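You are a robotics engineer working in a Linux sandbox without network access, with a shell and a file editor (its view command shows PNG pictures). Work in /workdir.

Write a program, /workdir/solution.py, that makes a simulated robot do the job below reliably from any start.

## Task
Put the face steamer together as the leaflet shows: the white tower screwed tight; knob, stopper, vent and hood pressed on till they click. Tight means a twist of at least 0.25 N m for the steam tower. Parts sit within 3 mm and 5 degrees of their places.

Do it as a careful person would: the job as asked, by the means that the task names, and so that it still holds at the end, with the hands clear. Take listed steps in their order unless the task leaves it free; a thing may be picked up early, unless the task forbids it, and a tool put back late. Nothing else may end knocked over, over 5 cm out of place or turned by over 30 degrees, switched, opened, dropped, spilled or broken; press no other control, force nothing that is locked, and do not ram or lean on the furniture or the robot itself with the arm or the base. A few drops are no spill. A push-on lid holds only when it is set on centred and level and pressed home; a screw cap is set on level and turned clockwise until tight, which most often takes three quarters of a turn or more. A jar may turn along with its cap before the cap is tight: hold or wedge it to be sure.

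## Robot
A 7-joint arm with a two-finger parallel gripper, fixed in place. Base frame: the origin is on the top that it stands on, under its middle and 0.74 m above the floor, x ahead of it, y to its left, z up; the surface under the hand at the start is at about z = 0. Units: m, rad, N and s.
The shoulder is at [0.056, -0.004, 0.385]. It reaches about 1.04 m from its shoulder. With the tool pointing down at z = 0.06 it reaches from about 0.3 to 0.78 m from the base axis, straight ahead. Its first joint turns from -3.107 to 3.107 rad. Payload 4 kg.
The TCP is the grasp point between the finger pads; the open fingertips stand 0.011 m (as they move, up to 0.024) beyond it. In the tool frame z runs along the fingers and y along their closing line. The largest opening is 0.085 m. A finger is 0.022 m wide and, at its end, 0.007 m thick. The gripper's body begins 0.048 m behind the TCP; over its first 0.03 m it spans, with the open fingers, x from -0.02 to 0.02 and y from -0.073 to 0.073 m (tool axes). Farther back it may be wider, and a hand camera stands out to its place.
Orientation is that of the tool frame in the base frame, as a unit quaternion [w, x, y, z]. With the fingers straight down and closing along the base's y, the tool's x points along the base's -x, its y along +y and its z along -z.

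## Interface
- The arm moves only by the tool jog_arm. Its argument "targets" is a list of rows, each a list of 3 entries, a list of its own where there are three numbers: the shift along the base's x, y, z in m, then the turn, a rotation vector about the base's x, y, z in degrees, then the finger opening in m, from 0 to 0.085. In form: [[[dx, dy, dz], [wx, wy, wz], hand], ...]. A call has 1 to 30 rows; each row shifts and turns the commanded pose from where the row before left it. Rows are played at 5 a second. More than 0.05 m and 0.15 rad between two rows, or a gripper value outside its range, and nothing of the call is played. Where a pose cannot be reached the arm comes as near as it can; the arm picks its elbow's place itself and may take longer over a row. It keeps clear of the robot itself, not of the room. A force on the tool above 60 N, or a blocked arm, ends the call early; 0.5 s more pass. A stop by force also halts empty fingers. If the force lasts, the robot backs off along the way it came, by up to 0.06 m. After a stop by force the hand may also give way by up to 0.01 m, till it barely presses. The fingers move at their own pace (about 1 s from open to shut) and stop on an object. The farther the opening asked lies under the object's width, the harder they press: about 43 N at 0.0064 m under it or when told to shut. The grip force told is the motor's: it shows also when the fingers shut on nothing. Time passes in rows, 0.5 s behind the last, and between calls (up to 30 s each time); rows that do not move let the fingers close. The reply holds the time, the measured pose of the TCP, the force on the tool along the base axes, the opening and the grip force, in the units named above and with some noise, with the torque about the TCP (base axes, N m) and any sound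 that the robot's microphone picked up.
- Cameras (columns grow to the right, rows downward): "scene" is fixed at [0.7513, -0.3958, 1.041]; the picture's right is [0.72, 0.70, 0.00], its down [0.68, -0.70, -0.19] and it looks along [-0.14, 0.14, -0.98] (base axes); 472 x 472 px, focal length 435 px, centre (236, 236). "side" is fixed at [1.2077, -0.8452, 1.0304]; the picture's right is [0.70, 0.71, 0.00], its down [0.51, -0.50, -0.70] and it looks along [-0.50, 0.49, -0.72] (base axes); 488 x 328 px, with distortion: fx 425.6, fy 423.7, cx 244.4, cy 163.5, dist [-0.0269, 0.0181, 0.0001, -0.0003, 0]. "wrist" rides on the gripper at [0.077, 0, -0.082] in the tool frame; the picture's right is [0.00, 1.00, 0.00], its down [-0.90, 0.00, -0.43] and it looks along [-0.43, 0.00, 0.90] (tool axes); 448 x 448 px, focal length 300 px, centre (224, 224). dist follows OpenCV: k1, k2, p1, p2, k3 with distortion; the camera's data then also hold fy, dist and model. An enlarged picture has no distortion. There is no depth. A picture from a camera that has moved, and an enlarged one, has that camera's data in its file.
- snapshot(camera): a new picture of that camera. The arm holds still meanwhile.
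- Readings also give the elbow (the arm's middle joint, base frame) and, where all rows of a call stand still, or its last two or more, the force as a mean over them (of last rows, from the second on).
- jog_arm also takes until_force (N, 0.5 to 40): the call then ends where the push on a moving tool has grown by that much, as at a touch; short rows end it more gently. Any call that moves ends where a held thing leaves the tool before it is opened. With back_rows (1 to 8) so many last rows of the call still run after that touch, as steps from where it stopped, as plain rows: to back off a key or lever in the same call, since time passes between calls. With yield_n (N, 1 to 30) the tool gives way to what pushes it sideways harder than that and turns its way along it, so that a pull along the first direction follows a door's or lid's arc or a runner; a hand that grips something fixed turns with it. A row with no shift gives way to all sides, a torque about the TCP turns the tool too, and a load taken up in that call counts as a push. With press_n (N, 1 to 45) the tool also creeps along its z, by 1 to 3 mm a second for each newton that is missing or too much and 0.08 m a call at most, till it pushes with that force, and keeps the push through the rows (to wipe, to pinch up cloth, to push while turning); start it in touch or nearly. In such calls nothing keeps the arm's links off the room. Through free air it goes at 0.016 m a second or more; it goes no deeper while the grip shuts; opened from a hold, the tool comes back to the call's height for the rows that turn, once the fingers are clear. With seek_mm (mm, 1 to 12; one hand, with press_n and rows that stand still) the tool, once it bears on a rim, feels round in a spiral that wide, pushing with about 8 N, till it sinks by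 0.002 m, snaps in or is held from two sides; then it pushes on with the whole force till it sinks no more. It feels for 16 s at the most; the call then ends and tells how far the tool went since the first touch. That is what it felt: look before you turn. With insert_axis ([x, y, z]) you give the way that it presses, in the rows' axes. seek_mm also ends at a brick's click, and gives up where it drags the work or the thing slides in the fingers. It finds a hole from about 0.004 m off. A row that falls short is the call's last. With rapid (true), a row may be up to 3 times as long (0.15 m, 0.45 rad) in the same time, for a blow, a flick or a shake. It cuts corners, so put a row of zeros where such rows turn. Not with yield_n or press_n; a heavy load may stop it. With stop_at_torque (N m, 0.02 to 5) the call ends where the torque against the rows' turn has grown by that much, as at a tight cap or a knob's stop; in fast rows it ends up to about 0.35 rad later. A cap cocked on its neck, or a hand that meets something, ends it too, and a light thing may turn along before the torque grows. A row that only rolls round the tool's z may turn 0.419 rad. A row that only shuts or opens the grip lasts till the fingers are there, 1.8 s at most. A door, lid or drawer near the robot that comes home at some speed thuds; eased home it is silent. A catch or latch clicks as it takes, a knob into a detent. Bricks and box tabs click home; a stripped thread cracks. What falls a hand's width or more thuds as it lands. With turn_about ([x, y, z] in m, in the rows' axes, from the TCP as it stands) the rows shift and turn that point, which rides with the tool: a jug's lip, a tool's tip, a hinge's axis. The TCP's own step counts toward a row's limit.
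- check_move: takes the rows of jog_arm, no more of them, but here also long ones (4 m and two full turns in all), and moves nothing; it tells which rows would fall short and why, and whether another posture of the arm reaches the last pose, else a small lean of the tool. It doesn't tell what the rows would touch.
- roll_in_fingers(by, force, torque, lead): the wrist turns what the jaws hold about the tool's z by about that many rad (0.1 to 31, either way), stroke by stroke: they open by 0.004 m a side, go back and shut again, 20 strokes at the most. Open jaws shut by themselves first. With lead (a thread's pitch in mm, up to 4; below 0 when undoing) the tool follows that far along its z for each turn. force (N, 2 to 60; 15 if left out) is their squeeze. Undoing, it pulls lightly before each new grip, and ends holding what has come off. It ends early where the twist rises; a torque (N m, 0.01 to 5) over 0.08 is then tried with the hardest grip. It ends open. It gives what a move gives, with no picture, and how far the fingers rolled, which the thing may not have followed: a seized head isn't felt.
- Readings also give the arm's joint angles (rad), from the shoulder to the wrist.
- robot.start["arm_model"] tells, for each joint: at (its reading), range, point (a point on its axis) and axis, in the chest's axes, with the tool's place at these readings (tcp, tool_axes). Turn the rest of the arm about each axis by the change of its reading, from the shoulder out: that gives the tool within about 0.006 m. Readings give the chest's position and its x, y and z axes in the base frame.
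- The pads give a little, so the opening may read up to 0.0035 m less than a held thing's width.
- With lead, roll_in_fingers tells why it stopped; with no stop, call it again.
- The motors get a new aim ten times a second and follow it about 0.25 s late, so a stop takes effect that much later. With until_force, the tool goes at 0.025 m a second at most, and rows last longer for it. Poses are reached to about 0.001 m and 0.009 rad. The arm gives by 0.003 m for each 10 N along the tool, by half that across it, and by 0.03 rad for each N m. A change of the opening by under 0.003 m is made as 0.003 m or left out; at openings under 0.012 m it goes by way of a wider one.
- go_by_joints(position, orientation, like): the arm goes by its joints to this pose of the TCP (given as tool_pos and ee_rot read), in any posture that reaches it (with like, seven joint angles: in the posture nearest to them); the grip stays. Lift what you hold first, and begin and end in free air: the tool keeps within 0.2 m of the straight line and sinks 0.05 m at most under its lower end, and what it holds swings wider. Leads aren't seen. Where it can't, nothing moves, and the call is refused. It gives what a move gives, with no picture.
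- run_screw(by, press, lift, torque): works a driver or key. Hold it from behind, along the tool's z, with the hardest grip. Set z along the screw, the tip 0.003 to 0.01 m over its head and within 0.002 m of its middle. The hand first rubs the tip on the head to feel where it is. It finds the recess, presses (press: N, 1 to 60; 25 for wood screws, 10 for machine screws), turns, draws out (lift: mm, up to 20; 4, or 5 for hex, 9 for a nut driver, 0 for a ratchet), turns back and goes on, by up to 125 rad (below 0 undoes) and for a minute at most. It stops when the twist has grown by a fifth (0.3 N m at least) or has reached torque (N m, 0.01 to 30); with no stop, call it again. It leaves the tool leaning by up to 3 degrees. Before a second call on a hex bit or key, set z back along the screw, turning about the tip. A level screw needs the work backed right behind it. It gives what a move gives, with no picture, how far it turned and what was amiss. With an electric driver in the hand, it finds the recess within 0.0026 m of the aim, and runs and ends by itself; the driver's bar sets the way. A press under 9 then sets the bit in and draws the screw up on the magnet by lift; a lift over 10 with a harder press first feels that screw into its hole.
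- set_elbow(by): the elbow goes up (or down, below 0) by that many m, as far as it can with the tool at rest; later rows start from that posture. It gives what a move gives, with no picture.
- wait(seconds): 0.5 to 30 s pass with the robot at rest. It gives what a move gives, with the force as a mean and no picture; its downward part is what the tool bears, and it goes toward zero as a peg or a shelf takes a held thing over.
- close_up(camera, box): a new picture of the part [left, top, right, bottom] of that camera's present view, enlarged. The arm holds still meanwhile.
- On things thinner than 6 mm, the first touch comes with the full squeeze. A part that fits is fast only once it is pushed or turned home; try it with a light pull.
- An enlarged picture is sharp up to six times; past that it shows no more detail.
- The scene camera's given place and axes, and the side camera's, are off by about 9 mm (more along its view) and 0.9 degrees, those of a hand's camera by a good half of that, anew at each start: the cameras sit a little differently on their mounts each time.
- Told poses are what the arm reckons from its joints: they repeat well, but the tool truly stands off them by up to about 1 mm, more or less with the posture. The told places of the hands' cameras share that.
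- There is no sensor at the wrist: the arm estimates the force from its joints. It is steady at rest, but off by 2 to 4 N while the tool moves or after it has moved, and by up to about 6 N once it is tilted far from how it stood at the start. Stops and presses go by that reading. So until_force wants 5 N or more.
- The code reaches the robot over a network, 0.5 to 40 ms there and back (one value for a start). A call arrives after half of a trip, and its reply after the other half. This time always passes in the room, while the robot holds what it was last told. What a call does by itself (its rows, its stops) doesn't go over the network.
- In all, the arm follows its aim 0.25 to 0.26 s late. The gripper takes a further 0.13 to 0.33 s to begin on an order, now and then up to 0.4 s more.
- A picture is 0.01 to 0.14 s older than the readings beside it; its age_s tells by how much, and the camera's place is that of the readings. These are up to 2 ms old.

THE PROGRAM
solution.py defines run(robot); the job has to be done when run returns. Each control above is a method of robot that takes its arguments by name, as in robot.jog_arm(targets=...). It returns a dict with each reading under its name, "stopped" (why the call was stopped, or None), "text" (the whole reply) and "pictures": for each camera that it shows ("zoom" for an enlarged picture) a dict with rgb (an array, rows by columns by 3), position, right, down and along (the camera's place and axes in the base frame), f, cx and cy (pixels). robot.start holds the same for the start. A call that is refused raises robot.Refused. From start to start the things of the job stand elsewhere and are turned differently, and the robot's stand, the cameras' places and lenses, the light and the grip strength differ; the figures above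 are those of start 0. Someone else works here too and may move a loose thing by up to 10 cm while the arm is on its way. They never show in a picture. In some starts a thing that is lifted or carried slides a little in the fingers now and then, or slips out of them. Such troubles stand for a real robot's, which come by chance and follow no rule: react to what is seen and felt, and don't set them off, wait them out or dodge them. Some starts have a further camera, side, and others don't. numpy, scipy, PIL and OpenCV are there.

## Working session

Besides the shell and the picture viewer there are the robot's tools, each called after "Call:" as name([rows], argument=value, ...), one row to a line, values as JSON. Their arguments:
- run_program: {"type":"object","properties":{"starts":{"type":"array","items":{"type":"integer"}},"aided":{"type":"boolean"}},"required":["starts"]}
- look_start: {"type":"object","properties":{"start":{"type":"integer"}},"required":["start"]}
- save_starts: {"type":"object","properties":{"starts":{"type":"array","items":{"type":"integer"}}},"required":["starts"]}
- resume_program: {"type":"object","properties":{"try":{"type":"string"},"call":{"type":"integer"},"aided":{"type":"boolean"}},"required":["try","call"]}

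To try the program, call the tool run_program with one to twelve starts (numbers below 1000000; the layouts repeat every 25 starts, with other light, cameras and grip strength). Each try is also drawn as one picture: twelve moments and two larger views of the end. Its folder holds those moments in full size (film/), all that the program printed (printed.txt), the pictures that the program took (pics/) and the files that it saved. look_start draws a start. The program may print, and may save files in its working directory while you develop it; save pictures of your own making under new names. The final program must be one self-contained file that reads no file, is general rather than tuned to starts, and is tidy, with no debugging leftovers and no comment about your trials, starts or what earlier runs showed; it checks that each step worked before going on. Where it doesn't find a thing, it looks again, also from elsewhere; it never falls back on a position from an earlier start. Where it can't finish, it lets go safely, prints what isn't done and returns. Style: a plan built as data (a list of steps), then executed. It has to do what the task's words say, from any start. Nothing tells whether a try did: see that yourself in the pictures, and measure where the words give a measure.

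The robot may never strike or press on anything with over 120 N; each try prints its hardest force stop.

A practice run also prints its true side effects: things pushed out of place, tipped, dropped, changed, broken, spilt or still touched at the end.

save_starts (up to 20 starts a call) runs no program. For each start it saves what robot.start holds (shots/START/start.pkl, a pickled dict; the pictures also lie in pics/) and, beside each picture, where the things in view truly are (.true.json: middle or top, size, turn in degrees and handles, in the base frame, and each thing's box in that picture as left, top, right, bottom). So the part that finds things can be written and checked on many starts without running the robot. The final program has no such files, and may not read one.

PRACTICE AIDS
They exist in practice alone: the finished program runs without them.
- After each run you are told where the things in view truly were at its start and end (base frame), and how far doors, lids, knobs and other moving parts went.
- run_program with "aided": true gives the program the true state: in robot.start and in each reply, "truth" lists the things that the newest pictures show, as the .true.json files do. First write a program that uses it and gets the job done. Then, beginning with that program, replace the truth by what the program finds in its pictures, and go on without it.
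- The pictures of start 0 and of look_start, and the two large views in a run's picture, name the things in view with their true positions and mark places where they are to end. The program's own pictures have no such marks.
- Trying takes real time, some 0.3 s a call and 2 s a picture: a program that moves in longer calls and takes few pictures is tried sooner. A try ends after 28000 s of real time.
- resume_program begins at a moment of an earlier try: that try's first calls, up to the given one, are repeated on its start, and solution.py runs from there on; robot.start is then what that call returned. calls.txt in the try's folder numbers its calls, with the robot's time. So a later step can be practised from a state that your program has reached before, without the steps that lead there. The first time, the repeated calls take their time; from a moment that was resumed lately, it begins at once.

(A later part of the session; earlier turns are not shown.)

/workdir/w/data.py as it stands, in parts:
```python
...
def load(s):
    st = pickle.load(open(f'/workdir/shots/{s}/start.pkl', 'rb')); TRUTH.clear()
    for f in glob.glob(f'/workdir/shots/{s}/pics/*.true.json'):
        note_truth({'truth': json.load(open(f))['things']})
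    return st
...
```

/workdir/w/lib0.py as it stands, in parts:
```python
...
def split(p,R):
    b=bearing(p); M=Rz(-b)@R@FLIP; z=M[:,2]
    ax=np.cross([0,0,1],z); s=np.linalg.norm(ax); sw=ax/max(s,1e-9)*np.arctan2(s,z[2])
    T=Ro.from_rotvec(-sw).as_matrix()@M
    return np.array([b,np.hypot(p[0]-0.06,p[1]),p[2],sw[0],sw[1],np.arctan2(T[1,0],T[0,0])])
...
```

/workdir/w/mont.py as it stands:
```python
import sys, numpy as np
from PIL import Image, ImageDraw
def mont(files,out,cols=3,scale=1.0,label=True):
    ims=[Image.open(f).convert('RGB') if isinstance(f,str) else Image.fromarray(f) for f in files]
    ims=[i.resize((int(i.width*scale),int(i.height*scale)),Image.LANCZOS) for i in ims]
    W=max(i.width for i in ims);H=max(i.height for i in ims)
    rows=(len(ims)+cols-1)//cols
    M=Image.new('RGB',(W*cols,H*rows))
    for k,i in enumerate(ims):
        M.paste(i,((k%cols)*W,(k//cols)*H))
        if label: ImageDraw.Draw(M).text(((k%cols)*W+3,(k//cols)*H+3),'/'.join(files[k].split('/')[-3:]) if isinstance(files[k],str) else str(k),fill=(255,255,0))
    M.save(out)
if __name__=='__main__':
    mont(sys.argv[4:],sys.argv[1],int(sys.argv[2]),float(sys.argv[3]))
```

```bash
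cd /workdir; cat w/src/6_survey.py; cat w/dev/common.py w/dev/watch.py; cat w/data.py; cat w/rep.py; ls runs | tr '\n' ' '; ls shots | tr '\n' ' '
```

```text
# ------------------------------------------------------------------------------------- finding things

CALIBRATION_VIEWS = ((-130, 0), (-65, 0), (0, 25), (0, -10), (65, 0), (130, 0))
MOUNT_SPREAD = np.repeat([0.006, 0.012], 3)
MOVE_LIMIT = 0.13  # how far away a thing is looked for first when it has left its place


class Survey(Cell):
    """Finding the things and keeping track of them. `lost` names those whose place is not known."""

    def __init__(self, arm):
        super().__init__(arm)
        self.lost, self.seen_at = set(LOOKS), []
        self.look_alikes = {name: [] for name in LOOKS}
        self.calibrated = False

    @property
    def free(self):
        """How a fit may move a thing; till the camera is calibrated, its height is unsure too."""
        return ON_TABLE if self.calibrated else ROUGH

    def look(self, at=None, size=None):
        self.carried()
        return self.arm.look("wrist", at, size)

    def present(self, *names):
        return self.others(*self.lost, *names)

    def loose(self):
        """The names of the things that should stand on the table, apart from the leaflet."""
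        return [name for name in LOOKS if name not in SHAPES["base"].fittings
                and not (self.held and self.held.name == name) and (self.calibrated or name == "base")]

    def masks(self, name):
        """The corners of the known things, which hide the table where this one is looked for."""
        bodies = [thing.skin for thing in self.present(name)]
        if name != "base" and "base" not in self.lost:
            base = self.things["base"]
            bodies += [base.pose.out(place + fitting.skin) for place, fitting in base.shape.fittings.values()]
        return bodies

    def scan(self, thorough=()):
        """Take a picture, check the things that should show in it, and look for the others."""
        view = self.look()
        for name in [name for name in self.loose() if name in self.lost or not self.track(name, view)]:
            self.spot(name, view, name in thorough)
        return view

    def track(self, name, view):
        """Whether a picture shows a thing at its place; if it should but doesn't, the thing is lost."""
        thing, others = self.things[name], self.present(name)
        trial = Thing(name, thing.pose)
        refine(trial, [view], others, ON_TABLE, COARSE)
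        edges, share = edge_match(trial, view, others)
        edges *= edges > 0.6 or colour_match(trial, view, others) > 0.35
        if share > 0.45 and norm(thing.centre - view.eye.p) < 0.42:
            if edges > 0.4:
                thing.pose = trial.pose
            elif edges < 0.27:
                self.lost.add(name)
        return share > 0.15 and edges > 0.4

    def spot(self, name, view, thorough):
        """Look for a thing in a picture, and note its pose if an enlarged picture bears it out."""
        last, looks = self.things.get(name), LOOKS[name]
        uncovered = view.uncovered(self.masks(name) + self.arm.bodies("wrist"))
        places = hints(view, name, uncovered, self.middle, {GREY: 8, WHITE: 4}.get(looks.paint, 3))
        if name not in self.lost:
            places = [place for place in places if norm((place - last.centre)[:2]) < MOVE_LIMIT]
        tilts = looks.tilts if thorough else [round(last.tilt / DEG) if last else looks.tilts[0]]
        tried, known = [], [] if thorough else self.look_alikes[name]
        for score, thing in candidates(view, name, places, tilts, self.present(name), self.free):
            if score < (0.28 if name in self.lost else 0.42) or len(tried) > 1 + thorough:
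                return
            if all(norm(thing.centre - place) > 0.008 for place in tried + known):
                tried.append(thing.centre)
                if self.confirm(thing):
                    self.things[name] = thing
                    self.lost.discard(name)
                    self.seen_at.append(thing.centre)
                    return

    def confirm(self, thing):
        """Fit a thing's pose in an enlarged picture; returns whether it is that thing."""
        view, others = self.look(thing.centre, 1.3 * thing.shape.size), self.present(thing.name)
        refine(thing, [view], others, self.free, COARSE + FINE)
        edges, share = edge_match(thing, view, others)
        if edges < 0.4 and share > 0.6:
            self.look_alikes[thing.name].append(thing.centre)
        needed = (0.6 if LOOKS[thing.name].paint == GREY else 0.5) + 0.25 * (1 - share)
        return edges > needed and share > 0.5

    def vantage(self, target, turned):
        """A pose from which the camera sees a place, best on the side given by `turned`; or None."""
        tools = [(heading, viewpoint(target, heading, lean, 0.29)) for heading, lean in itertools.product(
            np.arange(-150, 151, 30) * DEG, np.array([0, 15, -12, -25, 30, 45, 60]) * DEG)]
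        for _, tool in sorted(tools, key=lambda entry: strain(entry[1]) + 0.4 * abs(entry[0] - turned)):
            tool = self.above_all(tool)
            if self.room_in_transit(tool) > 0.02 and self.route(tool):
                return tool
        return None

    def places_for(self, name):
        """Where to look for a thing: round its last place, where the scene camera hints, everywhere."""
        last = self.things.get(name)
        if last:
            yield last.centre * [1, 1, 0]
        for _ in range(2):
            view, robot = self.arm.look("scene"), self.arm.bodies("scene")
            self.align(view, robot)
            yield from hints(view, name, view.uncovered(self.masks(name) + robot), self.middle, 4)
        grid = self.middle + level_grid(0.5, 0.5, 0.1).reshape(-1, 3)
        grid = grid[(norm(grid - self.middle) < 0.55) & (self.distance(grid + UP * 0.01, table=False) > 0)]
        yield from sorted(grid, key=lambda place: norm(place - (last.centre if last else self.middle)))

    def find(self, name, rounds=((False, 0.0), (True, 1.5))):
        """A thing at its present place; it is looked for if it is lost."""
        for thorough, turned in rounds if name in self.lost else ():
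            views, thorough = [], thorough or name in self.things
            for place in self.places_for(name):
                if not any(view.shows(view.project(place), 70) and norm(view.eye.p - place) < 0.38
                           and not view.behind_hand(place[None])[0] for view in views):
                    tool = self.vantage(place, turned)
                    if tool is not None:
                        self.travel(tool)
                        views.append(self.scan([name] * thorough))
                    if name not in self.lost:
                        return self.things[name]
        if name in self.lost:
            raise Setback(f"the {name} can't be found")
        return self.things[name]

    def look_round(self):
        """Bring the hand over the middle of the work, and find the leaflet and the base from there."""
        arm, scene = self.arm, self.arm.look("scene")
        self.middle = scene.at_height(scene.middle, 0)
        shots = [(scene, arm.bodies("scene"))]
        start, end = to_polar(arm.tool), to_polar(Pose(self.middle + UP * 0.24, FINGERS_DOWN))
        twist = arm.reading["joint angles"][6]
        start[5] = twist + wrap(start[5] - twist)
        end[1], end[5] = np.clip(end[1], 0.38, 0.6), np.copysign(2.3, start[5])
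        low = start + 0.15 * (end - start)
        low[2] = min(start[2], 0.26)
        arm.move(sweep(start, low) + sweep(low, end))
        arm.raise_elbow()
        for twist in np.linspace(end[5], -end[5], 4):
            arm.move(sweep(to_polar(arm.aim), np.r_[end[:5], twist]))
            arm.raise_elbow()
            shots.append((self.scan() if "base" in self.lost else self.look(), arm.bodies("wrist")))
        shots.append((arm.look("scene"), arm.bodies("scene")))
        if "base" in self.lost:
            self.place_leaflet(shots)
        self.find("base")
        self.place_leaflet(shots)
        self.calibrate()
        for name in self.loose():
            with contextlib.suppress(Setback):
                self.find(name)
        self.place_leaflet(shots)

    def align(self, view, robot):
        """Set the scene camera's place right by the known things that the robot doesn't hide."""
        clear = view.uncovered(robot)
        shifts = [shift for thing in self.present("leaflet") if view.read(clear, thing.skin).mean() > 0.7
                  for _, shift in best_shifts(thing, view, [], 0.045, 0.003, count=1)]
        if shifts:
            view.mount[:3] -= np.median(shifts, 0) @ view.told.R

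    def place_leaflet(self, shots):
        """Find the leaflet in these pictures, the first and last of them from the scene camera."""
        views, things = [view for view, _ in shots], self.present("leaflet")
        self.align(*shots[0])
        self.align(*shots[-1])
        signs = [leaflet_signs(view, view.uncovered(bodies + [thing.skin for thing in things]))
                 for view, bodies in shots]
        self.things["leaflet"] = find_leaflet(views, signs, self.middle)

    def calibrate(self):
        """Find how the hand's camera really sits, from pictures of the base from several sides."""
        for _ in range(4):
            base, views = self.find("base"), []
            target = base.pose.p * [1, 1, 0] + UP * 0.05
            for heading, lean in CALIBRATION_VIEWS:
                tools = (viewpoint(target, heading * DEG, (lean + more) * DEG, 0.23) for more in (0, 12, -12, 24, -24))
                tool = next((tool for tool in tools if self.room_in_transit(tool) > 0.02 and self.route(tool)), None)
                if tool is not None:
                    self.travel(tool)
                    views.append(self.look(target, 0.125))
            base.pose = Pose(target * [1, 1, 0], base.pose.R)
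            refine(base, views, [], ON_TABLE, (0.004, 0.004) + COARSE + FINE, MOUNT_SPREAD)
            self.calibrated = len(views) > 2 and all(edge_match(base, view, [])[0] > 0.5 for view in views)
            if self.calibrated:
                return
            self.arm.mounts["wrist"][:] = 0
            self.lost.add("base")
        raise Setback("the hand's camera can't be calibrated")


import pickle, time
TRUTH = {}
LOG = []
def note_truth(r):
    for t in r.get("truth", []) or []:
        TRUTH[t["name"].split()[-1]] = t
def true_thing(name):
    t = TRUTH[name]
    R = about_z(t["yaw"] * DEG)
    if name == "tower" and t["tilt"] > 45:
        R = R @ about_y(90.0 * DEG)
    return Thing(name, Pose(np.array(t["centre"]) - R @ UP * SHAPES[name].height / 2, R))
_call = Arm.call
STD = ('time_s','tool_pos','ee_rot','contact_force','wrist_torque','finger_gap','grip_force','joint','elbow','chest','stops so far')
def show(arm, tag=''):
    l = arm.reading
    print(f"{tag} t{l['time_s']} p{np.round(np.array(l['tool_pos'])*1000,1)} F{l['contact_force']} M{l['wrist_torque']} gap{l['finger_gap']} {l['grip_force']} {(l['stopped'] or '')[:50]}", [x[:60] for x in l['text'].split('\n') if not x.startswith(STD + ('stopped', 'hardest', 'mean'))] or '')
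_look = Arm.look
class Spy:
    def __init__(s, robot):
        s.r = robot; s.n = 0; note_truth(robot.start)
        pics = robot.start.setdefault('pictures', {})
        for c in ('scene', 'wrist'):
            if c not in pics:
                r = robot.snapshot(camera=c); pics[c] = r['pictures'][c]; note_truth(r)
    def __getattr__(s, k):
        v = getattr(s.r, k)
        if k in ("start", "Refused"): return v
        def f(**a):
            r = v(**a); s.n += 1; note_truth(r)
            rows = a.get('targets'); d = np.round(np.sum([x[0] for x in rows], 0) * 1000, 1) if rows else ''
            o = {x: y for x, y in a.items() if x not in ('targets', 'like', 'box')}
            extra = [x[:110] for x in r['text'].split('\n') if not x.startswith(STD)] if k not in ('snapshot', 'close_up') else ''
            with open('trace.txt', 'a') as fh:
                fh.write(f"{s.n} {k} {len(rows) if rows else ''} {d} {round(rows[-1][2],4) if rows else ''} {o or ''} | t{r.get('time_s')} p{np.round(np.array(r.get('tool_pos',0))*1000,1)} F{r.get('contact_force')} M{r.get('wrist_torque')} g{r.get('finger_gap')} {r.get('grip_force')} q{np.round(r.get('joint angles',0),2)} {extra}\n")
            return r
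        return f
def look(self, *a, **k):
    v = _look(self, *a, **k)
    LOG.append(dict(n=self.robot.n, rgb=v.rgb, f=v.f, cx=v.middle[0] + .5, cy=v.middle[1] + .5, position=v.told.p, right=v.told.R[:, 0], down=v.told.R[:, 1], along=v.told.R[:, 2], gap=v.gap, mount=v.mount.copy(), truth=dict(TRUTH)))
    return v
Arm.look = look
def overlay(view, things, others=()):
    S = 2
    im = cv2.resize(view.rgb, None, fx=S, fy=S, interpolation=cv2.INTER_CUBIC)
    for t in things:
        pts, _, _ = view.edges(t, list(others), 300)
        for u, v in view.project(pts):
            cv2.circle(im, (int((u + .5) * S * 16 - 8), int((v + .5) * S * 16 - 8)), 14, (255, 0, 0), -1, cv2.LINE_AA, 4)
    return im
def save_overlay(name, view, things, others=()):
    cv2.imwrite(name + ".jpg", overlay(view, things, others)[..., ::-1], [1, 88])

import traceback
def err(thing):
    T = TRUTH.get(thing.name)
    if not T: return 'no truth'
    return f"err{np.round((thing.centre - (UP*0 + T['centre']))[:2 if thing.name in ('base','leaflet') else 3] * 1000).astype(int)} tilt{thing.tilt / DEG:.0f}/{T['tilt']}"
def wrapm(cls, name, after=None, before=None):
    f = getattr(cls, name)
    def g(self, *a, **k):
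        if before: before(self, *a, **k)
        r = f(self, *a, **k)
        if after: after(self, r, *a, **k)
        return r
    setattr(cls, name, g)
LAST = {}
_em = edge_match
def edge_match(thing, view, others, length=0.0005):
    r = _em(thing, view, others, length); LAST[thing.name] = np.round(r, 2); LAST['view'] = view; LAST['others'] = others; return r
def say(job, *a):
    with open('say.txt', 'a') as fh: print(f"[{job.arm.robot.n}]", *a, file=fh)
def shot(job, tag, *things):
    save_overlay(f"{job.arm.robot.n:04d}_{tag}", LAST['view'], things, LAST['others'])
def a_confirm(job, r, thing, *a):
    say(job, 'confirm', thing.name, r, LAST[thing.name], err(thing)); shot(job, 'confirm_' + thing.name, thing)
wrapm(Survey, 'confirm', a_confirm)
def a_track(job, r, name, view):
    if not r and LAST[name][1] > 0.15: say(job, 'track fails', name, LAST[name], err(job.things[name]))
wrapm(Survey, 'track', a_track)
wrapm(Survey, 'place_leaflet', lambda job, r, s: say(job, 'leaflet', err(job.things['leaflet']), np.round(job.arm.mounts['scene'][:3] * 1000), (np.round(turn_between(true_thing('leaflet').pose.R, job.things['leaflet'].pose.R)[2] / DEG, 1) if 'leaflet' in TRUTH else '')))
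wrapm(Survey, 'calibrate', lambda job, r: say(job, 'mount', np.round(job.arm.mounts['wrist'] * 1000, 1), LAST['base'], err(job.things['base'])))
wrapm(Survey, 'vantage', lambda job, r, t, *a: say(job, 'visit', np.round(t, 2), r is not None, sorted(job.lost)))
wrapm(Survey, 'look_round', lambda job, r: say(job, 'surveyed', job.arm.reading['time_s'], 'cpu', round(time.process_time()), [(n, err(t)) for n, t in job.things.items()]))
def a_sight(job, r, part, *a):
    LOG[-1]['fit'] = (part.name, tuple(part.pose))
    say(job, 'sight', part.name, LAST[part.name], err(part), 'gap', job.arm.gap, job.arm.grip_force); shot(job, 'sight_' + part.name, part)
wrapm(Job, 'sight', a_sight)
wrapm(Job, 'pick', before=lambda job, r: say(job, 'PICK', r.part.name, f'cost {r.cost:.2f} lean {np.arccos(-r.grasp.tool.R[2,2])/DEG:.0f} tool {np.arccos(-r.tool.R[2,2])/DEG:.0f}', np.round(r.tool.p, 3), np.round(r.grasp.tool.p * 1000, 1), round(r.grasp.opened, 4)))
def b_hold(job): job._h = job.in_hand
def a_hold(job, r):
    d = job.in_hand.p - job._h.p; p = job.held
    say(job, 'hold', p.name, np.round(_em(p, LAST['view'], LAST['others']), 2), round(job.first_match, 2), 'slid', np.round(d * 1000, 1), np.round(turn_between(job._h.R, job.in_hand.R) / DEG, 1), err(p), f'foot {job.foot_height():.1f}', TRUTH[p.name]['foot_top_z'], job.arm.gap, job.arm.grip_force); shot(job, 'hold_' + p.name, p)
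wrapm(Job, 'check_hold', a_hold, b_hold)
def a_seat(job, r, step):
    say(job, 'seat', LAST['base'], err(job.things['base'])); shot(job, 'seat_' + step.part, job.things['base'])
wrapm(Job, 'sight_seat', a_seat)
def a_on(job, r, step):
    T = TRUTH[step.part]; say(job, 'on seat', step.part, np.round(_em(r, LAST['view'], LAST['others']), 2), f'z {r.pose.p[2] * 1000:.1f} tilt {r.tilt/DEG:.1f} true', T['foot_top_z'], T['tilt'])
wrapm(Job, 'see_on_seat', lambda job, r, step: (a_on(job, r, step), shot(job, 'on_' + step.part, r)))
wrapm(Job, 'take_in_hand', lambda job, r, p: r and say(job, 'in hand', p.name, np.round(job.in_hand.p * 1000, 1), np.round((job.first_fit.p - job.in_hand.p) * 1000, 1)))
wrapm(Job, 'put_down', lambda job, r: say(job, 'put down', np.round(job.arm.tool.p, 3)))
wrapm(Job, 'twist', lambda job, r, t: say(job, 'twist', len(t), r, job.arm.reading['wrist_torque'], np.round(job.arm.tool.p[2] * 1000, 1)))
wrapm(Job, 'back_off', before=lambda job: say(job, 'BACK OFF', sys.exc_info()[1]))
wrapm(Job, 'assemble', lambda job, r, s: say(job, 'DONE', s.part, job.arm.reading['time_s'], 'cpu', round(time.process_time())))
import sys
_run = run
def run(robot):
    try:
        _run(Spy(robot))
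    except Exception:
        print(traceback.format_exc()[-900:])
    finally:
        pickle.dump(LOG, open('log.pkl', 'wb')); pickle.dump(TRUTH, open('end.pkl', 'wb'))
import sys, glob, json, pickle
exec(''.join(open(p).read() for p in sorted(glob.glob('/workdir/w/src/*.py'))))
exec(open('/workdir/w/dev/common.py').read())
def load(s):
    st = pickle.load(open(f'/workdir/shots/{s}/start.pkl', 'rb')); TRUTH.clear()
    for f in glob.glob(f'/workdir/shots/{s}/pics/*.true.json'):
        note_truth({'truth': json.load(open(f))['things']})
    return st
def logged(run):
    out = []
    for e in pickle.load(open(f'/workdir/runs/{run}/log.pkl', 'rb')):
        v = View(e, np.array(e['mount']), e['gap']); v.entry = e; out.append(v); TRUTH.update(e['truth'])
    return out
class FakeArm(Arm):
    def __init__(s, reading): s.reading = reading
"""rep.py run [starts]: anomalies of a run"""
import sys, glob, re, os
run=sys.argv[1]
dirs=[f'/workdir/runs/{run}_start{s}' for s in sys.argv[2:]] or sorted(glob.glob(f'/workdir/runs/{run}_start*'))
nums=lambda t:[float(x) for x in re.findall(r'-?\d+\.?\d*',t)]
for d in dirs:
    L=open(d+'/say.txt').read().replace('np.float64','').split('\n'); T=open(d+'/trace.txt').read().split('\n')
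    out=[]; done=[]; lo={}
    for l in L:
        w=l.split()
        if len(w)<2: continue
        e=re.search(r'err\[([^\]]*)\]',l); e=max(map(abs,nums(e.group(1)))) if e else 0
        if w[1]=='DONE': done.append(f"{w[2][:4]}{w[0]}")
        elif w[1]=='BACK' and 'None' not in l: out.append(l)
        elif w[1]=='confirm' and ((w[3]=='True' and e>12) or (w[3]=='False' and e<6 and nums(l)[2]>0.4)): out.append(l)
        elif w[1]=='leaflet' and e>15: out.append(l)
        elif w[1]=='surveyed': done.append(f"survey{w[0]}")
        elif w[1]=='sight' and (e>2 or nums(l)[1]<0.42): out.append(l)
        elif w[1]=='seat' and (e>1 or nums(l)[1]<0.45): out.append(l)
        elif w[1]=='hold':
            sl=nums(l[l.index('slid'):l.index('err')] if 'err' in l else l[l.index('slid'):])[:6]
            if max(map(abs,sl))>0.05 or e>2: out.append(l)
        elif w[1]=='on' and 'true' in l:
            n=nums(l)
            if n[1]<0.5 or abs(n[3]-n[5]*1000)>3.1 or abs(n[4]-n[7])>3.5: out.append(l)
        elif w[1]=='PICK' and nums(l)[1]>2.2: out.append(l)
        elif w[1]=='put': done.append('put')
        elif w[1]=='twist' and w[3]=='True': done.append('Mz%.2f'%nums(l)[4])
    for t in T:
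        if 'seek_mm' in t: out.append(f"[{t.split()[0]}] seek")
        if 'thud' in t or 'crack' in t or 'above 60' in t or 'blocked' in t: out.append(f"[{t.split()[0]}] "+t[t.rindex('['):][:110])
    out.sort(key=lambda l:nums(l)[0])
    print('==',os.path.basename(d),' '.join(done))
    for l in out[:int(os.environ.get('N',14))]: print('  ',re.sub(' +',' ',l)[:160])
    if len(out)>int(os.environ.get('N',14)): print('   ...',len(out))
    p=open(d+'/printed.txt').read()
    if 'Traceback' in p or 'Error' in p or 'Stopped' in p: print(p[-700:])
001_start0 003_start0 004_start8 005_start0 006_start8 007_start8 008_start8 009_start8 010_start8 011_start8 012_start8 013_start8 014_start8 015_start8 016_start8 017_start8 018_start8 019_start8 020_start8 021_start8 022_start8 023_start8 024_start8 025_start8 026_start8 027_start8 028_start0 028_start10 028_start12 028_start16 028_start17 028_start18 028_start19 028_start2 028_start3 028_start5 028_start6 028_start8 029_start0 029_start10 029_start2 029_start8 030_start0 030_start8 031_start1 031_start10 031_start2 031_start3 031_start5 031_start8 032_start11 032_start12 032_start13 032_start14 032_start4 032_start6 032_start7 032_start9 0 1 10 11 12 13 14 15 16 17 18 19 2 3 4 5 6 7 8 9 
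```

```bash
cd /workdir; ls runs/032_start14 | grep -v jpg | head -20; ls runs/032_start14/film; grep -n -i "uplight\|lamp\|leant\|blocked" -r runs/*/trace.txt runs/*/printed.txt runs/*/calls.txt 2>/dev/null | cut -c1-330 | head -40
```

```text
calls.txt
end.pkl
film
film.png
log.pkl
pics
printed.txt
say.txt
solution.py
trace.txt
00_0s.png
01_33s.png
02_55s.png
03_73s.png
04_115s.png
05_147s.png
06_205s.png
07_253s.png
08_338s.png
09_472s.png
10_527s.png
11_577s.png
runs/008_start8/trace.txt:2:2 go_by_joints    {'position': [0.532, 0.111, 0.4], 'orientation': [0.0, 0.993338866947294, 0.11522975055022071, 0.0]} | t6.0 p[535.6   6.7 388.7] F[0.0, -0.6, -1.4] M[-0.01, 0.04, 0.03] g0.0851 0.0 q[ 0.28  0.46  0.44  1.35 -0.19  1.42 -1.42] ['the wrist leant on something, up to 63 N', 'hardest pres
runs/008_start8/trace.txt:3:3 jog_arm 7 [ -16.7   86.8 -213. ] 0.085  | t8.1 p[519.6  95.1 174.8] F[-0.3, -0.3, -0.2] M[0.01, -0.04, 0.13] g0.0851 0.0 q[ 0.52  0.7   0.49  1.76 -0.44  0.79 -2.03] ['the wrist leant on something, up to 9 N', 'hardest press of base, trunk or arm so far: 52 N']
runs/032_start14/trace.txt:33:33 jog_arm 12 [238.1  -9.3  28.1] 0.085  | t55.0 p[ 591.3 -194.9  203.3] F[0.8, -1.9, -0.5] M[0.35, 0.05, 0.15] g0.085 0.0 q[-0.39  0.72 -0.05  1.52  0.04  0.77  0.96] ['the forearm leant on something, up to 64 N', 'hardest press of base, trunk or arm so far: 64 N', 'stopped in row 12: the arm was b
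runs/032_start14/trace.txt:35:35 jog_arm 12 [-137.  -209.4   19.1] 0.085  | t56.2 p[ 587.5 -197.8  203. ] F[0.7, -1.6, 0.6] M[0.18, 0.05, 0.05] g0.085 0.1 q[-0.39  0.71 -0.04  1.52  0.04  0.78  0.94] ['the forearm leant on something, up to 62 N', 'hardest press of base, trunk or arm so far: 64 N', 'stopped in row 3: the arm was 
runs/032_start14/trace.txt:37:37 jog_arm 9 [175.2  55.6   0.5] 0.085  | t57.3 p[ 587.7 -199.6  203.7] F[0.4, -0.9, -0.7] M[-0.05, -0.07, 0.13] g0.085 0.2 q[-0.38  0.71 -0.04  1.52  0.03  0.77  0.92] ['the forearm leant on something, up to 78 N', 'hardest press of base, trunk or arm so far: 74 N', 'stopped in row 3: the arm was b
runs/032_start14/trace.txt:39:39 jog_arm 9 [174.9  51.4  19.3] 0.085  | t58.4 p[ 587.6 -201.1  204.2] F[1.2, -0.5, 0.0] M[-0.02, -0.01, 0.17] g0.085 0.1 q[-0.38  0.71 -0.03  1.52  0.03  0.77  0.9 ] ['the forearm leant on something, up to 71 N', 'hardest press of base, trunk or arm so far: 74 N', 'stopped in row 3: the arm was bl
runs/032_start14/trace.txt:41:41 jog_arm 12 [-148.6 -204.3  -17.2] 0.085  | t61.4 p[ 437.9 -405.5  185.7] F[1.4, 0.0, 0.0] M[-0.05, 0.19, 0.08] g0.085 0.1 q[-0.67  0.79  0.27  1.44 -0.24  0.92  0.33] ['the forearm leant on something, up to 37 N', 'hardest press of base, trunk or arm so far: 74 N']
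runs/032_start14/trace.txt:71:71 jog_arm 12 [-354.8 -133.2  -37.8] 0.0436  | t95.5 p[ 674.8 -242.6  182.3] F[0.6, 0.0, 0.4] M[-0.1, 0.0, 0.02] g0.0433 0.0 q[-0.28  0.89  0.2   1.25 -0.22  0.79  0.17] ['the upper arm leant on something, up to 40 N', 'hardest press of base, trunk or arm so far: 74 N', 'stopped in row 6: the arm wa
runs/032_start14/trace.txt:72:72 jog_arm 1 [0. 0. 0.] 0.0436  | t96.2 p[ 675.2 -243.3  183. ] F[1.7, -0.3, -0.2] M[-0.1, 0.07, 0.03] g0.0433 0.2 q[-0.27  0.89  0.2   1.25 -0.22  0.8   0.16] ['mean force: [1.57, -0.43, -0.14]', 'the upper arm leant on something, up to 13 N', 'hardest press of base, trunk or arm so far: 74 N']
runs/032_start14/trace.txt:73:73 jog_arm 12 [-372.3  -59.4  -37.3] 0.0436  | t97.8 p[ 655.8 -245.7  170. ] F[0.9, -1.7, 0.3] M[0.08, 0.07, 0.13] g0.0433 0.1 q[-0.28  0.88  0.2   1.3  -0.22  0.78  0.17] ['the upper arm leant on something, up to 48 N', 'hardest press of base, trunk or arm so far: 74 N', 'stopped in row 3: the arm 
runs/032_start14/trace.txt:74:74 jog_arm 1 [ 0. -0.  0.] 0.0436  | t98.5 p[ 656.3 -245.1  170. ] F[1.0, -1.5, 0.5] M[0.07, 0.09, 0.12] g0.0433 0.1 q[-0.28  0.88  0.2   1.3  -0.22  0.78  0.17] ['mean force: [1.01, -1.59, 0.4]', 'the upper arm leant on something, up to 7 N', 'hardest press of base, trunk or arm so far: 74 N']
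runs/032_start14/trace.txt:75:75 jog_arm 12 [-358.1  -53.5  -28.7] 0.0436  | t100.0 p[ 643.3 -244.3  161.4] F[0.0, -0.8, 0.4] M[0.13, -0.2, 0.06] g0.0433 0.1 q[-0.29  0.88  0.2   1.33 -0.22  0.77  0.17] ['the upper arm leant on something, up to 55 N', 'hardest press of base, trunk or arm so far: 74 N', 'stopped in row 3: the arm
runs/032_start14/trace.txt:77:77 jog_arm 12 [-372.9  -45.1  -24.6] 0.0436  | t102.2 p[ 631.8 -244.   153.9] F[0.7, -0.4, -0.8] M[-0.16, 0.0, 0.05] g0.0433 0.0 q[-0.29  0.88  0.2   1.36 -0.22  0.76  0.17] ['the upper arm leant on something, up to 42 N', 'hardest press of base, trunk or arm so far: 74 N', 'stopped in row 3: the ar
runs/032_start14/trace.txt:79:79 jog_arm 12 [-363.5  -43.6  -18.9] 0.0436  | t104.4 p[ 615.1 -250.3  149.8] F[-0.1, 0.1, 1.3] M[-0.06, -0.09, 0.09] g0.0433 0.1 q[-0.31  0.87  0.2   1.4  -0.22  0.74  0.18] ['the upper arm leant on something, up to 30 N', 'hardest press of base, trunk or arm so far: 74 N', 'stopped in row 3: the a
runs/032_start14/trace.txt:80:80 jog_arm 1 [0. 0. 0.] 0.0436  | t105.1 p[ 614.7 -250.3  149.5] F[0.0, 0.2, 1.6] M[-0.09, -0.09, 0.1] g0.0433 0.1 q[-0.31  0.87  0.2   1.4  -0.23  0.74  0.18] ['mean force: [0.03, 0.16, 1.49]', 'the upper arm leant on something, up to 26 N', 'hardest press of base, trunk or arm so far: 74 N']
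runs/032_start14/trace.txt:81:81 jog_arm 12 [-376.4  -25.7  -17.3] 0.0436  | t108.5 p[ 238.5 -275.4  132.1] F[1.3, -0.4, -1.5] M[0.07, 0.14, -0.08] g0.0433 0.1 q[-0.87  0.56  0.17  2.28 -0.34  0.29  0.41] ['the upper arm leant on something, up to 42 N', 'hardest press of base, trunk or arm so far: 74 N']
runs/032_start14/trace.txt:427:427 jog_arm 9 [-136.4    7.6  137.2] 0.0424  | t562.4 p[ 578.7 -198.3  198.3] F[-1.1, -1.8, -0.6] M[0.39, -0.24, 0.05] g0.0491 25.1 q[-0.34  0.78  0.05  1.38 -0.05  0.99  0.13] ['the forearm leant on something, up to 77 N', 'hardest press of base, trunk or arm so far: 76 N', 'stopped in row 5: the 
runs/032_start14/trace.txt:428:428 jog_arm 2 [ 0.   0.  37.6] 0.0424  | t563.1 p[ 576.8 -197.9  198. ] F[0.6, -2.2, -0.8] M[0.35, 0.04, -0.02] g0.0491 25.5 q[-0.34  0.78  0.05  1.39 -0.04  0.99  0.13] ['the forearm leant on something, up to 65 N', 'hardest press of base, trunk or arm so far: 76 N', 'stopped in row 2: the arm was
runs/032_start14/trace.txt:429:429 jog_arm 7 [-131.6    6.7   37.8] 0.0424  | t564.0 p[ 574.8 -197.6  197.8] F[-1.1, -1.3, -0.3] M[0.32, -0.23, 0.0] g0.0491 25.2 q[-0.34  0.78  0.05  1.39 -0.04  0.99  0.13] ['the forearm leant on something, up to 57 N', 'hardest press of base, trunk or arm so far: 76 N', 'stopped in row 2: the a
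runs/032_start14/trace.txt:430:430 jog_arm 2 [-0.   0.  38.3] 0.0424  | t564.8 p[ 572.4 -197.   198.2] F[-1.1, -1.4, -0.3] M[0.27, -0.26, -0.02] g0.0491 25.7 q[-0.34  0.78  0.05  1.39 -0.04  1.    0.13] ['the forearm leant on something, up to 60 N', 'hardest press of base, trunk or arm so far: 76 N', 'stopped in row 2: the arm w
runs/032_start14/trace.txt:431:431 jog_arm 7 [-127.2    5.8   37.6] 0.0424  | t565.6 p[ 570.  -196.6  198.1] F[-1.2, -1.2, -0.4] M[0.17, -0.26, 0.01] g0.0491 25.9 q[-0.34  0.78  0.06  1.39 -0.04  1.01  0.13] ['the forearm leant on something, up to 64 N', 'hardest press of base, trunk or arm so far: 76 N', 'stopped in row 2: the 
runs/032_start14/trace.txt:432:432 jog_arm 2 [ 0.   0.  38.4] 0.0424  | t566.4 p[ 567.3 -195.9  198. ] F[0.8, 0.3, 0.6] M[-0.01, 0.05, 0.01] g0.0491 24.9 q[-0.34  0.78  0.06  1.39 -0.04  1.02  0.13] ['the forearm leant on something, up to 60 N', 'hardest press of base, trunk or arm so far: 76 N', 'stopped in row 2: the arm was b
runs/032_start14/trace.txt:433:433 jog_arm 7 [-122.1    4.7   37.8] 0.0424  | t567.3 p[ 564.7 -195.2  198.4] F[-0.8, -1.6, -0.1] M[0.24, -0.14, -0.05] g0.0491 25.9 q[-0.34  0.78  0.06  1.39 -0.04  1.03  0.13] ['the forearm leant on something, up to 58 N', 'hardest press of base, trunk or arm so far: 76 N', 'stopped in row 2: the
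runs/032_start14/trace.txt:434:434 jog_arm 2 [ 0.   0.  38.5] 0.0424  | t568.1 p[ 562.7 -194.7  198.5] F[0.8, -1.5, -0.3] M[0.25, 0.01, 0.06] g0.0491 25.4 q[-0.34  0.78  0.06  1.39 -0.04  1.03  0.13] ['the forearm leant on something, up to 59 N', 'hardest press of base, trunk or arm so far: 76 N', 'stopped in row 2: the arm was 
runs/032_start14/trace.txt:435:435 jog_arm 7 [-117.5    3.5   37.3] 0.0424  | t568.9 p[ 560.3 -194.3  198.9] F[-0.6, 0.3, 1.0] M[-0.07, -0.23, 0.06] g0.0491 24.9 q[-0.34  0.78  0.06  1.39 -0.04  1.04  0.13] ['the forearm leant on something, up to 65 N', 'hardest press of base, trunk or arm so far: 76 N', 'stopped in row 2: the a
runs/032_start14/trace.txt:436:436 jog_arm 2 [ 0.  -0.  38.3] 0.0424  | t569.8 p[ 557.4 -193.3  198.9] F[-1.8, -1.6, 0.4] M[0.16, -0.33, -0.05] g0.0491 25.8 q[-0.34  0.78  0.06  1.39 -0.04  1.05  0.13] ['the forearm leant on something, up to 64 N', 'hardest press of base, trunk or arm so far: 76 N', 'stopped in row 2: the arm wa
runs/032_start14/trace.txt:437:437 jog_arm 7 [-112.2    2.1   36.9] 0.0424  | t570.6 p[ 554.7 -193.   199.3] F[-1.2, -1.7, -0.6] M[0.21, -0.28, -0.04] g0.0491 25.7 q[-0.34  0.78  0.06  1.39 -0.04  1.06  0.13] ['the forearm leant on something, up to 65 N', 'hardest press of base, trunk or arm so far: 76 N', 'stopped in row 2: the
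runs/032_start14/trace.txt:438:438 jog_arm 2 [ 0.   0.  38.3] 0.0424  | t571.4 p[ 552.8 -192.2  199.3] F[0.5, -2.6, 0.1] M[0.35, -0.08, 0.06] g0.0491 25.7 q[-0.34  0.78  0.06  1.39 -0.04  1.07  0.13] ['the forearm leant on something, up to 60 N', 'hardest press of base, trunk or arm so far: 76 N', 'stopped in row 2: the arm was 
runs/032_start14/trace.txt:439:439 jog_arm 6 [-107.6    1.    36.5] 0.0424  | t572.3 p[ 550.4 -191.4  199.7] F[-0.9, -1.4, 0.0] M[0.23, -0.3, 0.12] g0.0491 25.5 q[-0.34  0.78  0.06  1.39 -0.04  1.08  0.13] ['the forearm leant on something, up to 59 N', 'hardest press of base, trunk or arm so far: 76 N', 'stopped in row 2: the ar
runs/032_start14/trace.txt:440:440 jog_arm 2 [ 0.   0.  38.1] 0.0424  | t573.1 p[ 547.8 -190.9  200.1] F[0.7, -1.2, -0.4] M[0.29, -0.03, 0.2] g0.0491 25.5 q[-0.34  0.78  0.06  1.39 -0.04  1.08  0.13] ['the forearm leant on something, up to 59 N', 'hardest press of base, trunk or arm so far: 76 N', 'stopped in row 2: the arm was 
runs/032_start14/trace.txt:441:441 jog_arm 6 [-102.6   -0.3   35.7] 0.0424  | t573.9 p[ 545.6 -189.9  200.2] F[0.0, -1.3, 0.3] M[0.33, -0.12, 0.16] g0.0491 25.9 q[-0.34  0.78  0.06  1.39 -0.04  1.09  0.13] ['the forearm leant on something, up to 64 N', 'hardest press of base, trunk or arm so far: 76 N', 'stopped in row 2: the ar
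runs/032_start14/trace.txt:442:442 jog_arm 2 [ 0.   0.  37.9] 0.0424  | t574.8 p[ 543.7 -189.6  200.5] F[0.4, -2.8, 0.1] M[0.53, -0.08, 0.1] g0.0491 25.6 q[-0.34  0.78  0.06  1.39 -0.04  1.1   0.13] ['the forearm leant on something, up to 58 N', 'hardest press of base, trunk or arm so far: 76 N', 'stopped in row 2: the arm was b
runs/032_start14/trace.txt:444:444 jog_arm 5 [57.9 14.1 35.3] 0.0424  | t575.8 p[ 541.  -188.8  200.9] F[-0.2, -1.8, -0.2] M[0.28, -0.17, 0.14] g0.0491 25.3 q[-0.34  0.78  0.06  1.39 -0.04  1.11  0.13] ['the forearm leant on something, up to 63 N', 'hardest press of base, trunk or arm so far: 76 N', 'stopped in row 2: the arm wa
runs/032_start14/trace.txt:445:445 jog_arm 2 [ 0.  -0.  37.5] 0.0424  | t576.7 p[ 538.5 -187.9  200.9] F[0.0, -2.4, -0.2] M[0.34, -0.16, 0.05] g0.0491 25.3 q[-0.34  0.78  0.06  1.39 -0.04  1.12  0.13] ['the forearm leant on something, up to 59 N', 'hardest press of base, trunk or arm so far: 76 N', 'stopped in row 2: the arm was
runs/032_start14/printed.txt:1:knob: the arm did not get where it should (stopped in row 6: the arm was blocked (upper arm on something outside); the commanded pose is now the measured one)
runs/032_start14/printed.txt:2:knob: the arm did not get where it should (stopped in row 3: the arm was blocked (upper arm on something outside); the commanded pose is now the measured one)
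runs/032_start14/printed.txt:3:knob: the arm did not get where it should (stopped in row 3: the arm was blocked; the commanded pose is now the measured one)
runs/032_start14/printed.txt:4:knob: the arm did not get where it should (stopped in row 3: the arm was blocked; the commanded pose is now the measured one)
runs/032_start14/printed.txt:5:knob: the arm did not get where it should (stopped in row 3: the arm was blocked; the commanded pose is now the measured one)
runs/032_start14/printed.txt:14:tank: the arm did not get where it should (stopped in row 5: the arm was blocked (forearm on something outside); the commanded pose is now the measured one)
```

```bash
cd /workdir; python3 - <<'E'
import json,glob
names={}
for f in glob.glob('shots/*/pics/*.true.json'):
    s=f.split('/')[1]
    for t in json.load(open(f))['things']:
        names.setdefault(t['name'],set()).add(int(s))
for n,v in sorted(names.items()): print(n,sorted(v))
E
```

```text
aroma cup [0, 1, 2, 3, 4, 5, 6, 7, 8, 9, 10, 11, 12, 13, 14, 15, 16, 17, 18, 19]
blue water tank [0, 1, 2, 3, 4, 5, 6, 7, 8, 9, 10, 11, 12, 13, 14, 15, 16, 17, 18, 19]
lemon scent wick [0, 1, 2, 3, 4, 5, 6, 7, 8, 9, 10, 11, 12, 13, 14, 15, 16, 17, 18, 19]
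purple steam vent [0, 1, 2, 3, 4, 5, 6, 7, 8, 9, 10, 11, 12, 13, 14, 15, 16, 17, 18, 19]
red spindle cap [17]
scale filter [0, 1, 2, 3, 4, 5, 6, 7, 8, 9, 10, 11, 12, 13, 14, 15, 16, 17, 18, 19]
steam hood [0, 1, 2, 3, 4, 5, 6, 7, 8, 9, 10, 11, 12, 13, 14, 15, 16, 17, 18, 19]
steam tower [0, 1, 2, 3, 4, 5, 6, 7, 8, 9, 10, 11, 12, 13, 14, 15, 16, 17, 18, 19]
steamer base [0, 1, 2, 3, 4, 5, 6, 7, 8, 9, 10, 11, 12, 13, 14, 15, 16, 17, 18, 19]
steamer leaflet [2, 3, 4, 6, 8, 9, 10, 16]
tank stopper [0, 1, 2, 3, 4, 5, 6, 7, 8, 9, 10, 11, 12, 13, 14, 15, 16, 17, 18, 19]
teal boiler seal [0, 1, 2, 3, 4, 5, 6, 7, 8, 9, 10, 11, 12, 13, 14, 15, 16, 17, 18, 19]
timer knob [0, 1, 2, 3, 4, 5, 6, 7, 8, 9, 10, 11, 12, 13, 14, 15, 16, 17, 18, 19]
```

```bash
cd /workdir; python3 w/mont.py /tmp/m.png 3 1 runs/032_start14/film/02_55s.png runs/032_start14/film/04_115s.png runs/032_start14/film/11_577s.png shots/14/pics/*.png; ls shots/14/pics; python3 - <<'E'
import pickle
for s in range(20):
    st=pickle.load(open(f'/workdir/shots/{s}/start.pkl','rb'))
    print(s, st['tool_pos'], st['elbow'], [round(x,2) for x in st['joint angles']], [round(x,2) for x in st['pictures']['scene']['position']] if 'scene' in st['pictures'] else None, 'side' in st['pictures'])
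E
```

```text
000_scene.json
000_scene.png
000_scene.true.json
000_side.json
000_side.png
000_side.true.json
000_wrist.json
000_wrist.png
000_wrist.true.json
0 [0.3778, -0.391, 0.3242] [0.1961, -0.1621, 0.749] [-0.85, 0.53, 0.07, 1.42, -0.04, 1.2, -2.22] [np.float64(0.75), np.float64(-0.4), np.float64(1.04)] True
1 [0.3191, -0.2849, 0.3124] [0.14, -0.0872, 0.789] [-0.78, 0.28, 0.07, 1.85, -0.02, 1.01, -2.28] [np.float64(0.51), np.float64(-0.65), np.float64(0.99)] True
2 [0.2966, 0.4553, 0.3051] [0.125, 0.2219, 0.737] [1.31, 0.58, 0.37, 1.43, -0.21, 1.18, 2.23] [np.float64(0.63), np.float64(-0.14), np.float64(1.35)] True
3 [0.3984, -0.2297, 0.2628] [0.2198, -0.0619, 0.769] [-0.34, 0.41, 0.36, 1.86, -0.18, 0.9, -2.36] [np.float64(0.15), np.float64(-0.81), np.float64(1.02)] True
4 [0.4596, -0.0169, 0.3459] [0.185, 0.075, 0.78] [0.59, 0.34, 0.86, 1.76, -0.28, 1.17, -2.8] [np.float64(0.37), np.float64(-0.47), np.float64(1.13)] True
5 [0.4595, 0.0213, 0.3634] [0.225, -0.181, 0.7268] [-0.79, 0.64, -1.39, 1.67, 0.64, 1.38, 2.45] [np.float64(0.4), np.float64(0.04), np.float64(1.04)] True
6 [0.4519, 0.0818, 0.3102] [0.234, -0.099, 0.7549] [-0.47, 0.51, -0.99, 1.78, 0.47, 1.12, 2.47] [np.float64(0.64), np.float64(-0.67), np.float64(1.07)] True
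7 [0.5185, 0.071, 0.3553] [0.2869, -0.138, 0.7109] [-0.51, 0.7, -1.21, 1.48, 0.65, 1.41, 2.42] [np.float64(0.64), np.float64(-0.19), np.float64(1.45)] True
8 [0.5415, -0.0454, 0.3014] [0.282, 0.083, 0.733] [0.39, 0.59, 0.79, 1.56, -0.44, 1.18, -2.66] [np.float64(0.42), np.float64(0.48), np.float64(1.06)] True
9 [0.4586, 0.2273, 0.3189] [0.252, 0.0279, 0.7579] [0.18, 0.49, -0.51, 1.58, 0.25, 1.14, 2.4] [np.float64(0.55), np.float64(-0.11), np.float64(1.01)] True
10 [0.507, 0.1054, 0.2844] [0.299, -0.0959, 0.7181] [-0.35, 0.67, -0.96, 1.63, 0.59, 1.15, 2.39] [np.float64(0.7), np.float64(-0.38), np.float64(1.01)] True
11 [0.5338, -0.24, 0.2877] [0.318, -0.0431, 0.714] [-0.14, 0.66, 0.58, 1.39, -0.37, 1.2, -2.38] [np.float64(0.84), np.float64(-0.06), np.float64(1.07)] True
12 [0.2009, 0.3854, 0.2732] [0.1411, 0.1419, 0.7731] [1.08, 0.4, -0.18, 1.83, 0.09, 0.92, 1.84] [np.float64(0.36), np.float64(0.38), np.float64(1.08)] True
13 [0.2439, -0.3898, 0.3359] [0.1229, -0.132, 0.7789] [-1.09, 0.35, 0.06, 1.66, -0.02, 1.13, -1.99] [np.float64(0.67), np.float64(-0.55), np.float64(1.11)] True
14 [0.2993, -0.4536, 0.2583] [0.1759, -0.2128, 0.729] [-1.05, 0.61, 0.07, 1.49, -0.04, 1.03, -2.02] [np.float64(0.72), np.float64(-0.51), np.float64(1.06)] True
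15 [0.3945, -0.2369, 0.271] [0.214, -0.0638, 0.771] [-0.36, 0.4, 0.35, 1.85, -0.17, 0.92, -2.35] [np.float64(0.47), np.float64(-0.73), np.float64(1.39)] True
16 [0.4252, -0.0043, 0.3498] [0.262, -0.2718, 0.6351] [-0.89, 0.95, -1.82, 1.8, 0.91, 1.63, 2.13] [np.float64(0.43), np.float64(-0.41), np.float64(1.07)] True
17 [0.3099, 0.3104, 0.2802] [0.1699, 0.1009, 0.778] [0.78, 0.37, -0.15, 1.85, 0.07, 0.93, 2.19] [np.float64(0.69), np.float64(0.01), np.float64(1.05)] True
18 [-0.0789, -0.42, 0.3102] [0.0079, -0.1582, 0.7709] [-1.86, 0.41, 0.05, 1.67, -0.02, 1.07, -1.23] [np.float64(-0.09), np.float64(-0.74), np.float64(1.0)] True
19 [0.3514, -0.2969, 0.3562] [0.148, -0.0891, 0.786] [-0.75, 0.3, 0.07, 1.66, -0.02, 1.18, -2.32] [np.float64(0.42), np.float64(-0.22), np.float64(1.11)] True
```

View /tmp/m.png

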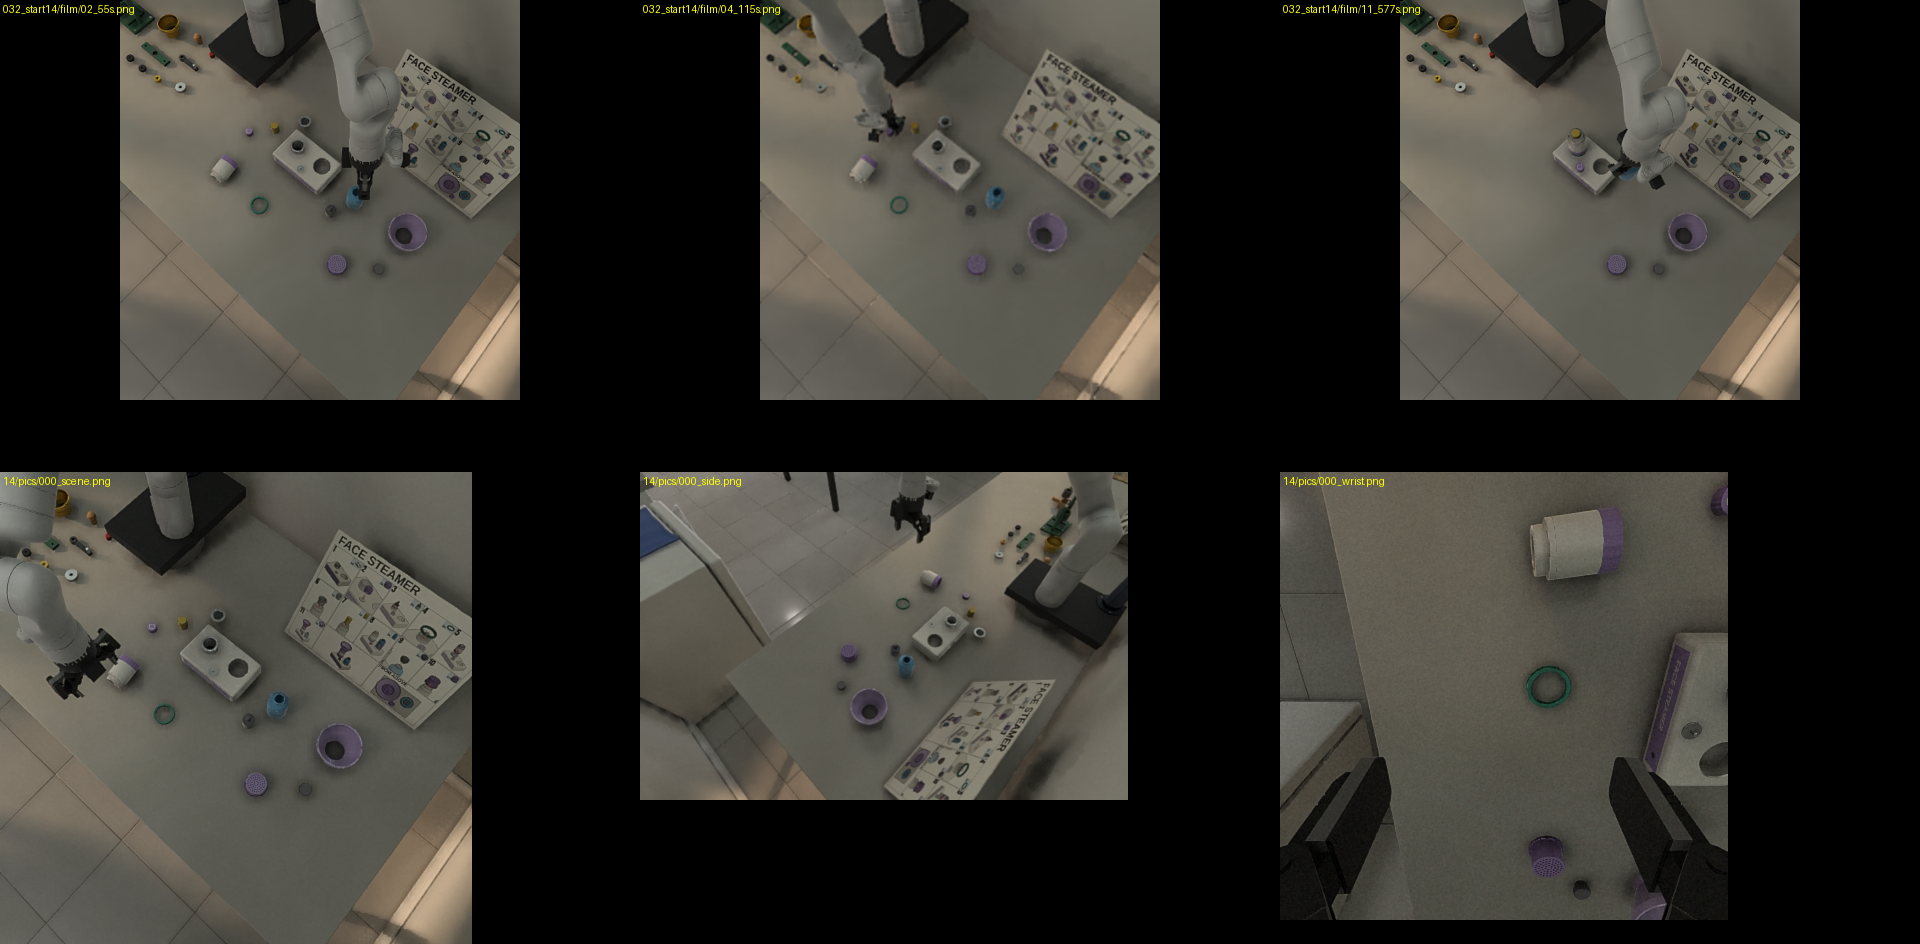

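```bash
cd /workdir; python3 - <<'E'
import cv2, numpy as np
ims=[]
for s in (14,0,1,13,18,19,3,15,11):
    im=cv2.imread(f'shots/{s}/pics/000_side.png')
    im=cv2.resize(im,(640,430),interpolation=cv2.INTER_CUBIC)
    im=np.clip((im/255.)**0.7*255,0,255).astype(np.uint8)
    cv2.putText(im,str(s),(5,20),0,0.7,(0,255,255),2); ims.append(im)
cv2.imwrite('/tmp/m.png',np.vstack([np.hstack(ims[i:i+3]) for i in (0,3,6)]))
E
```

```text
(no output)
```

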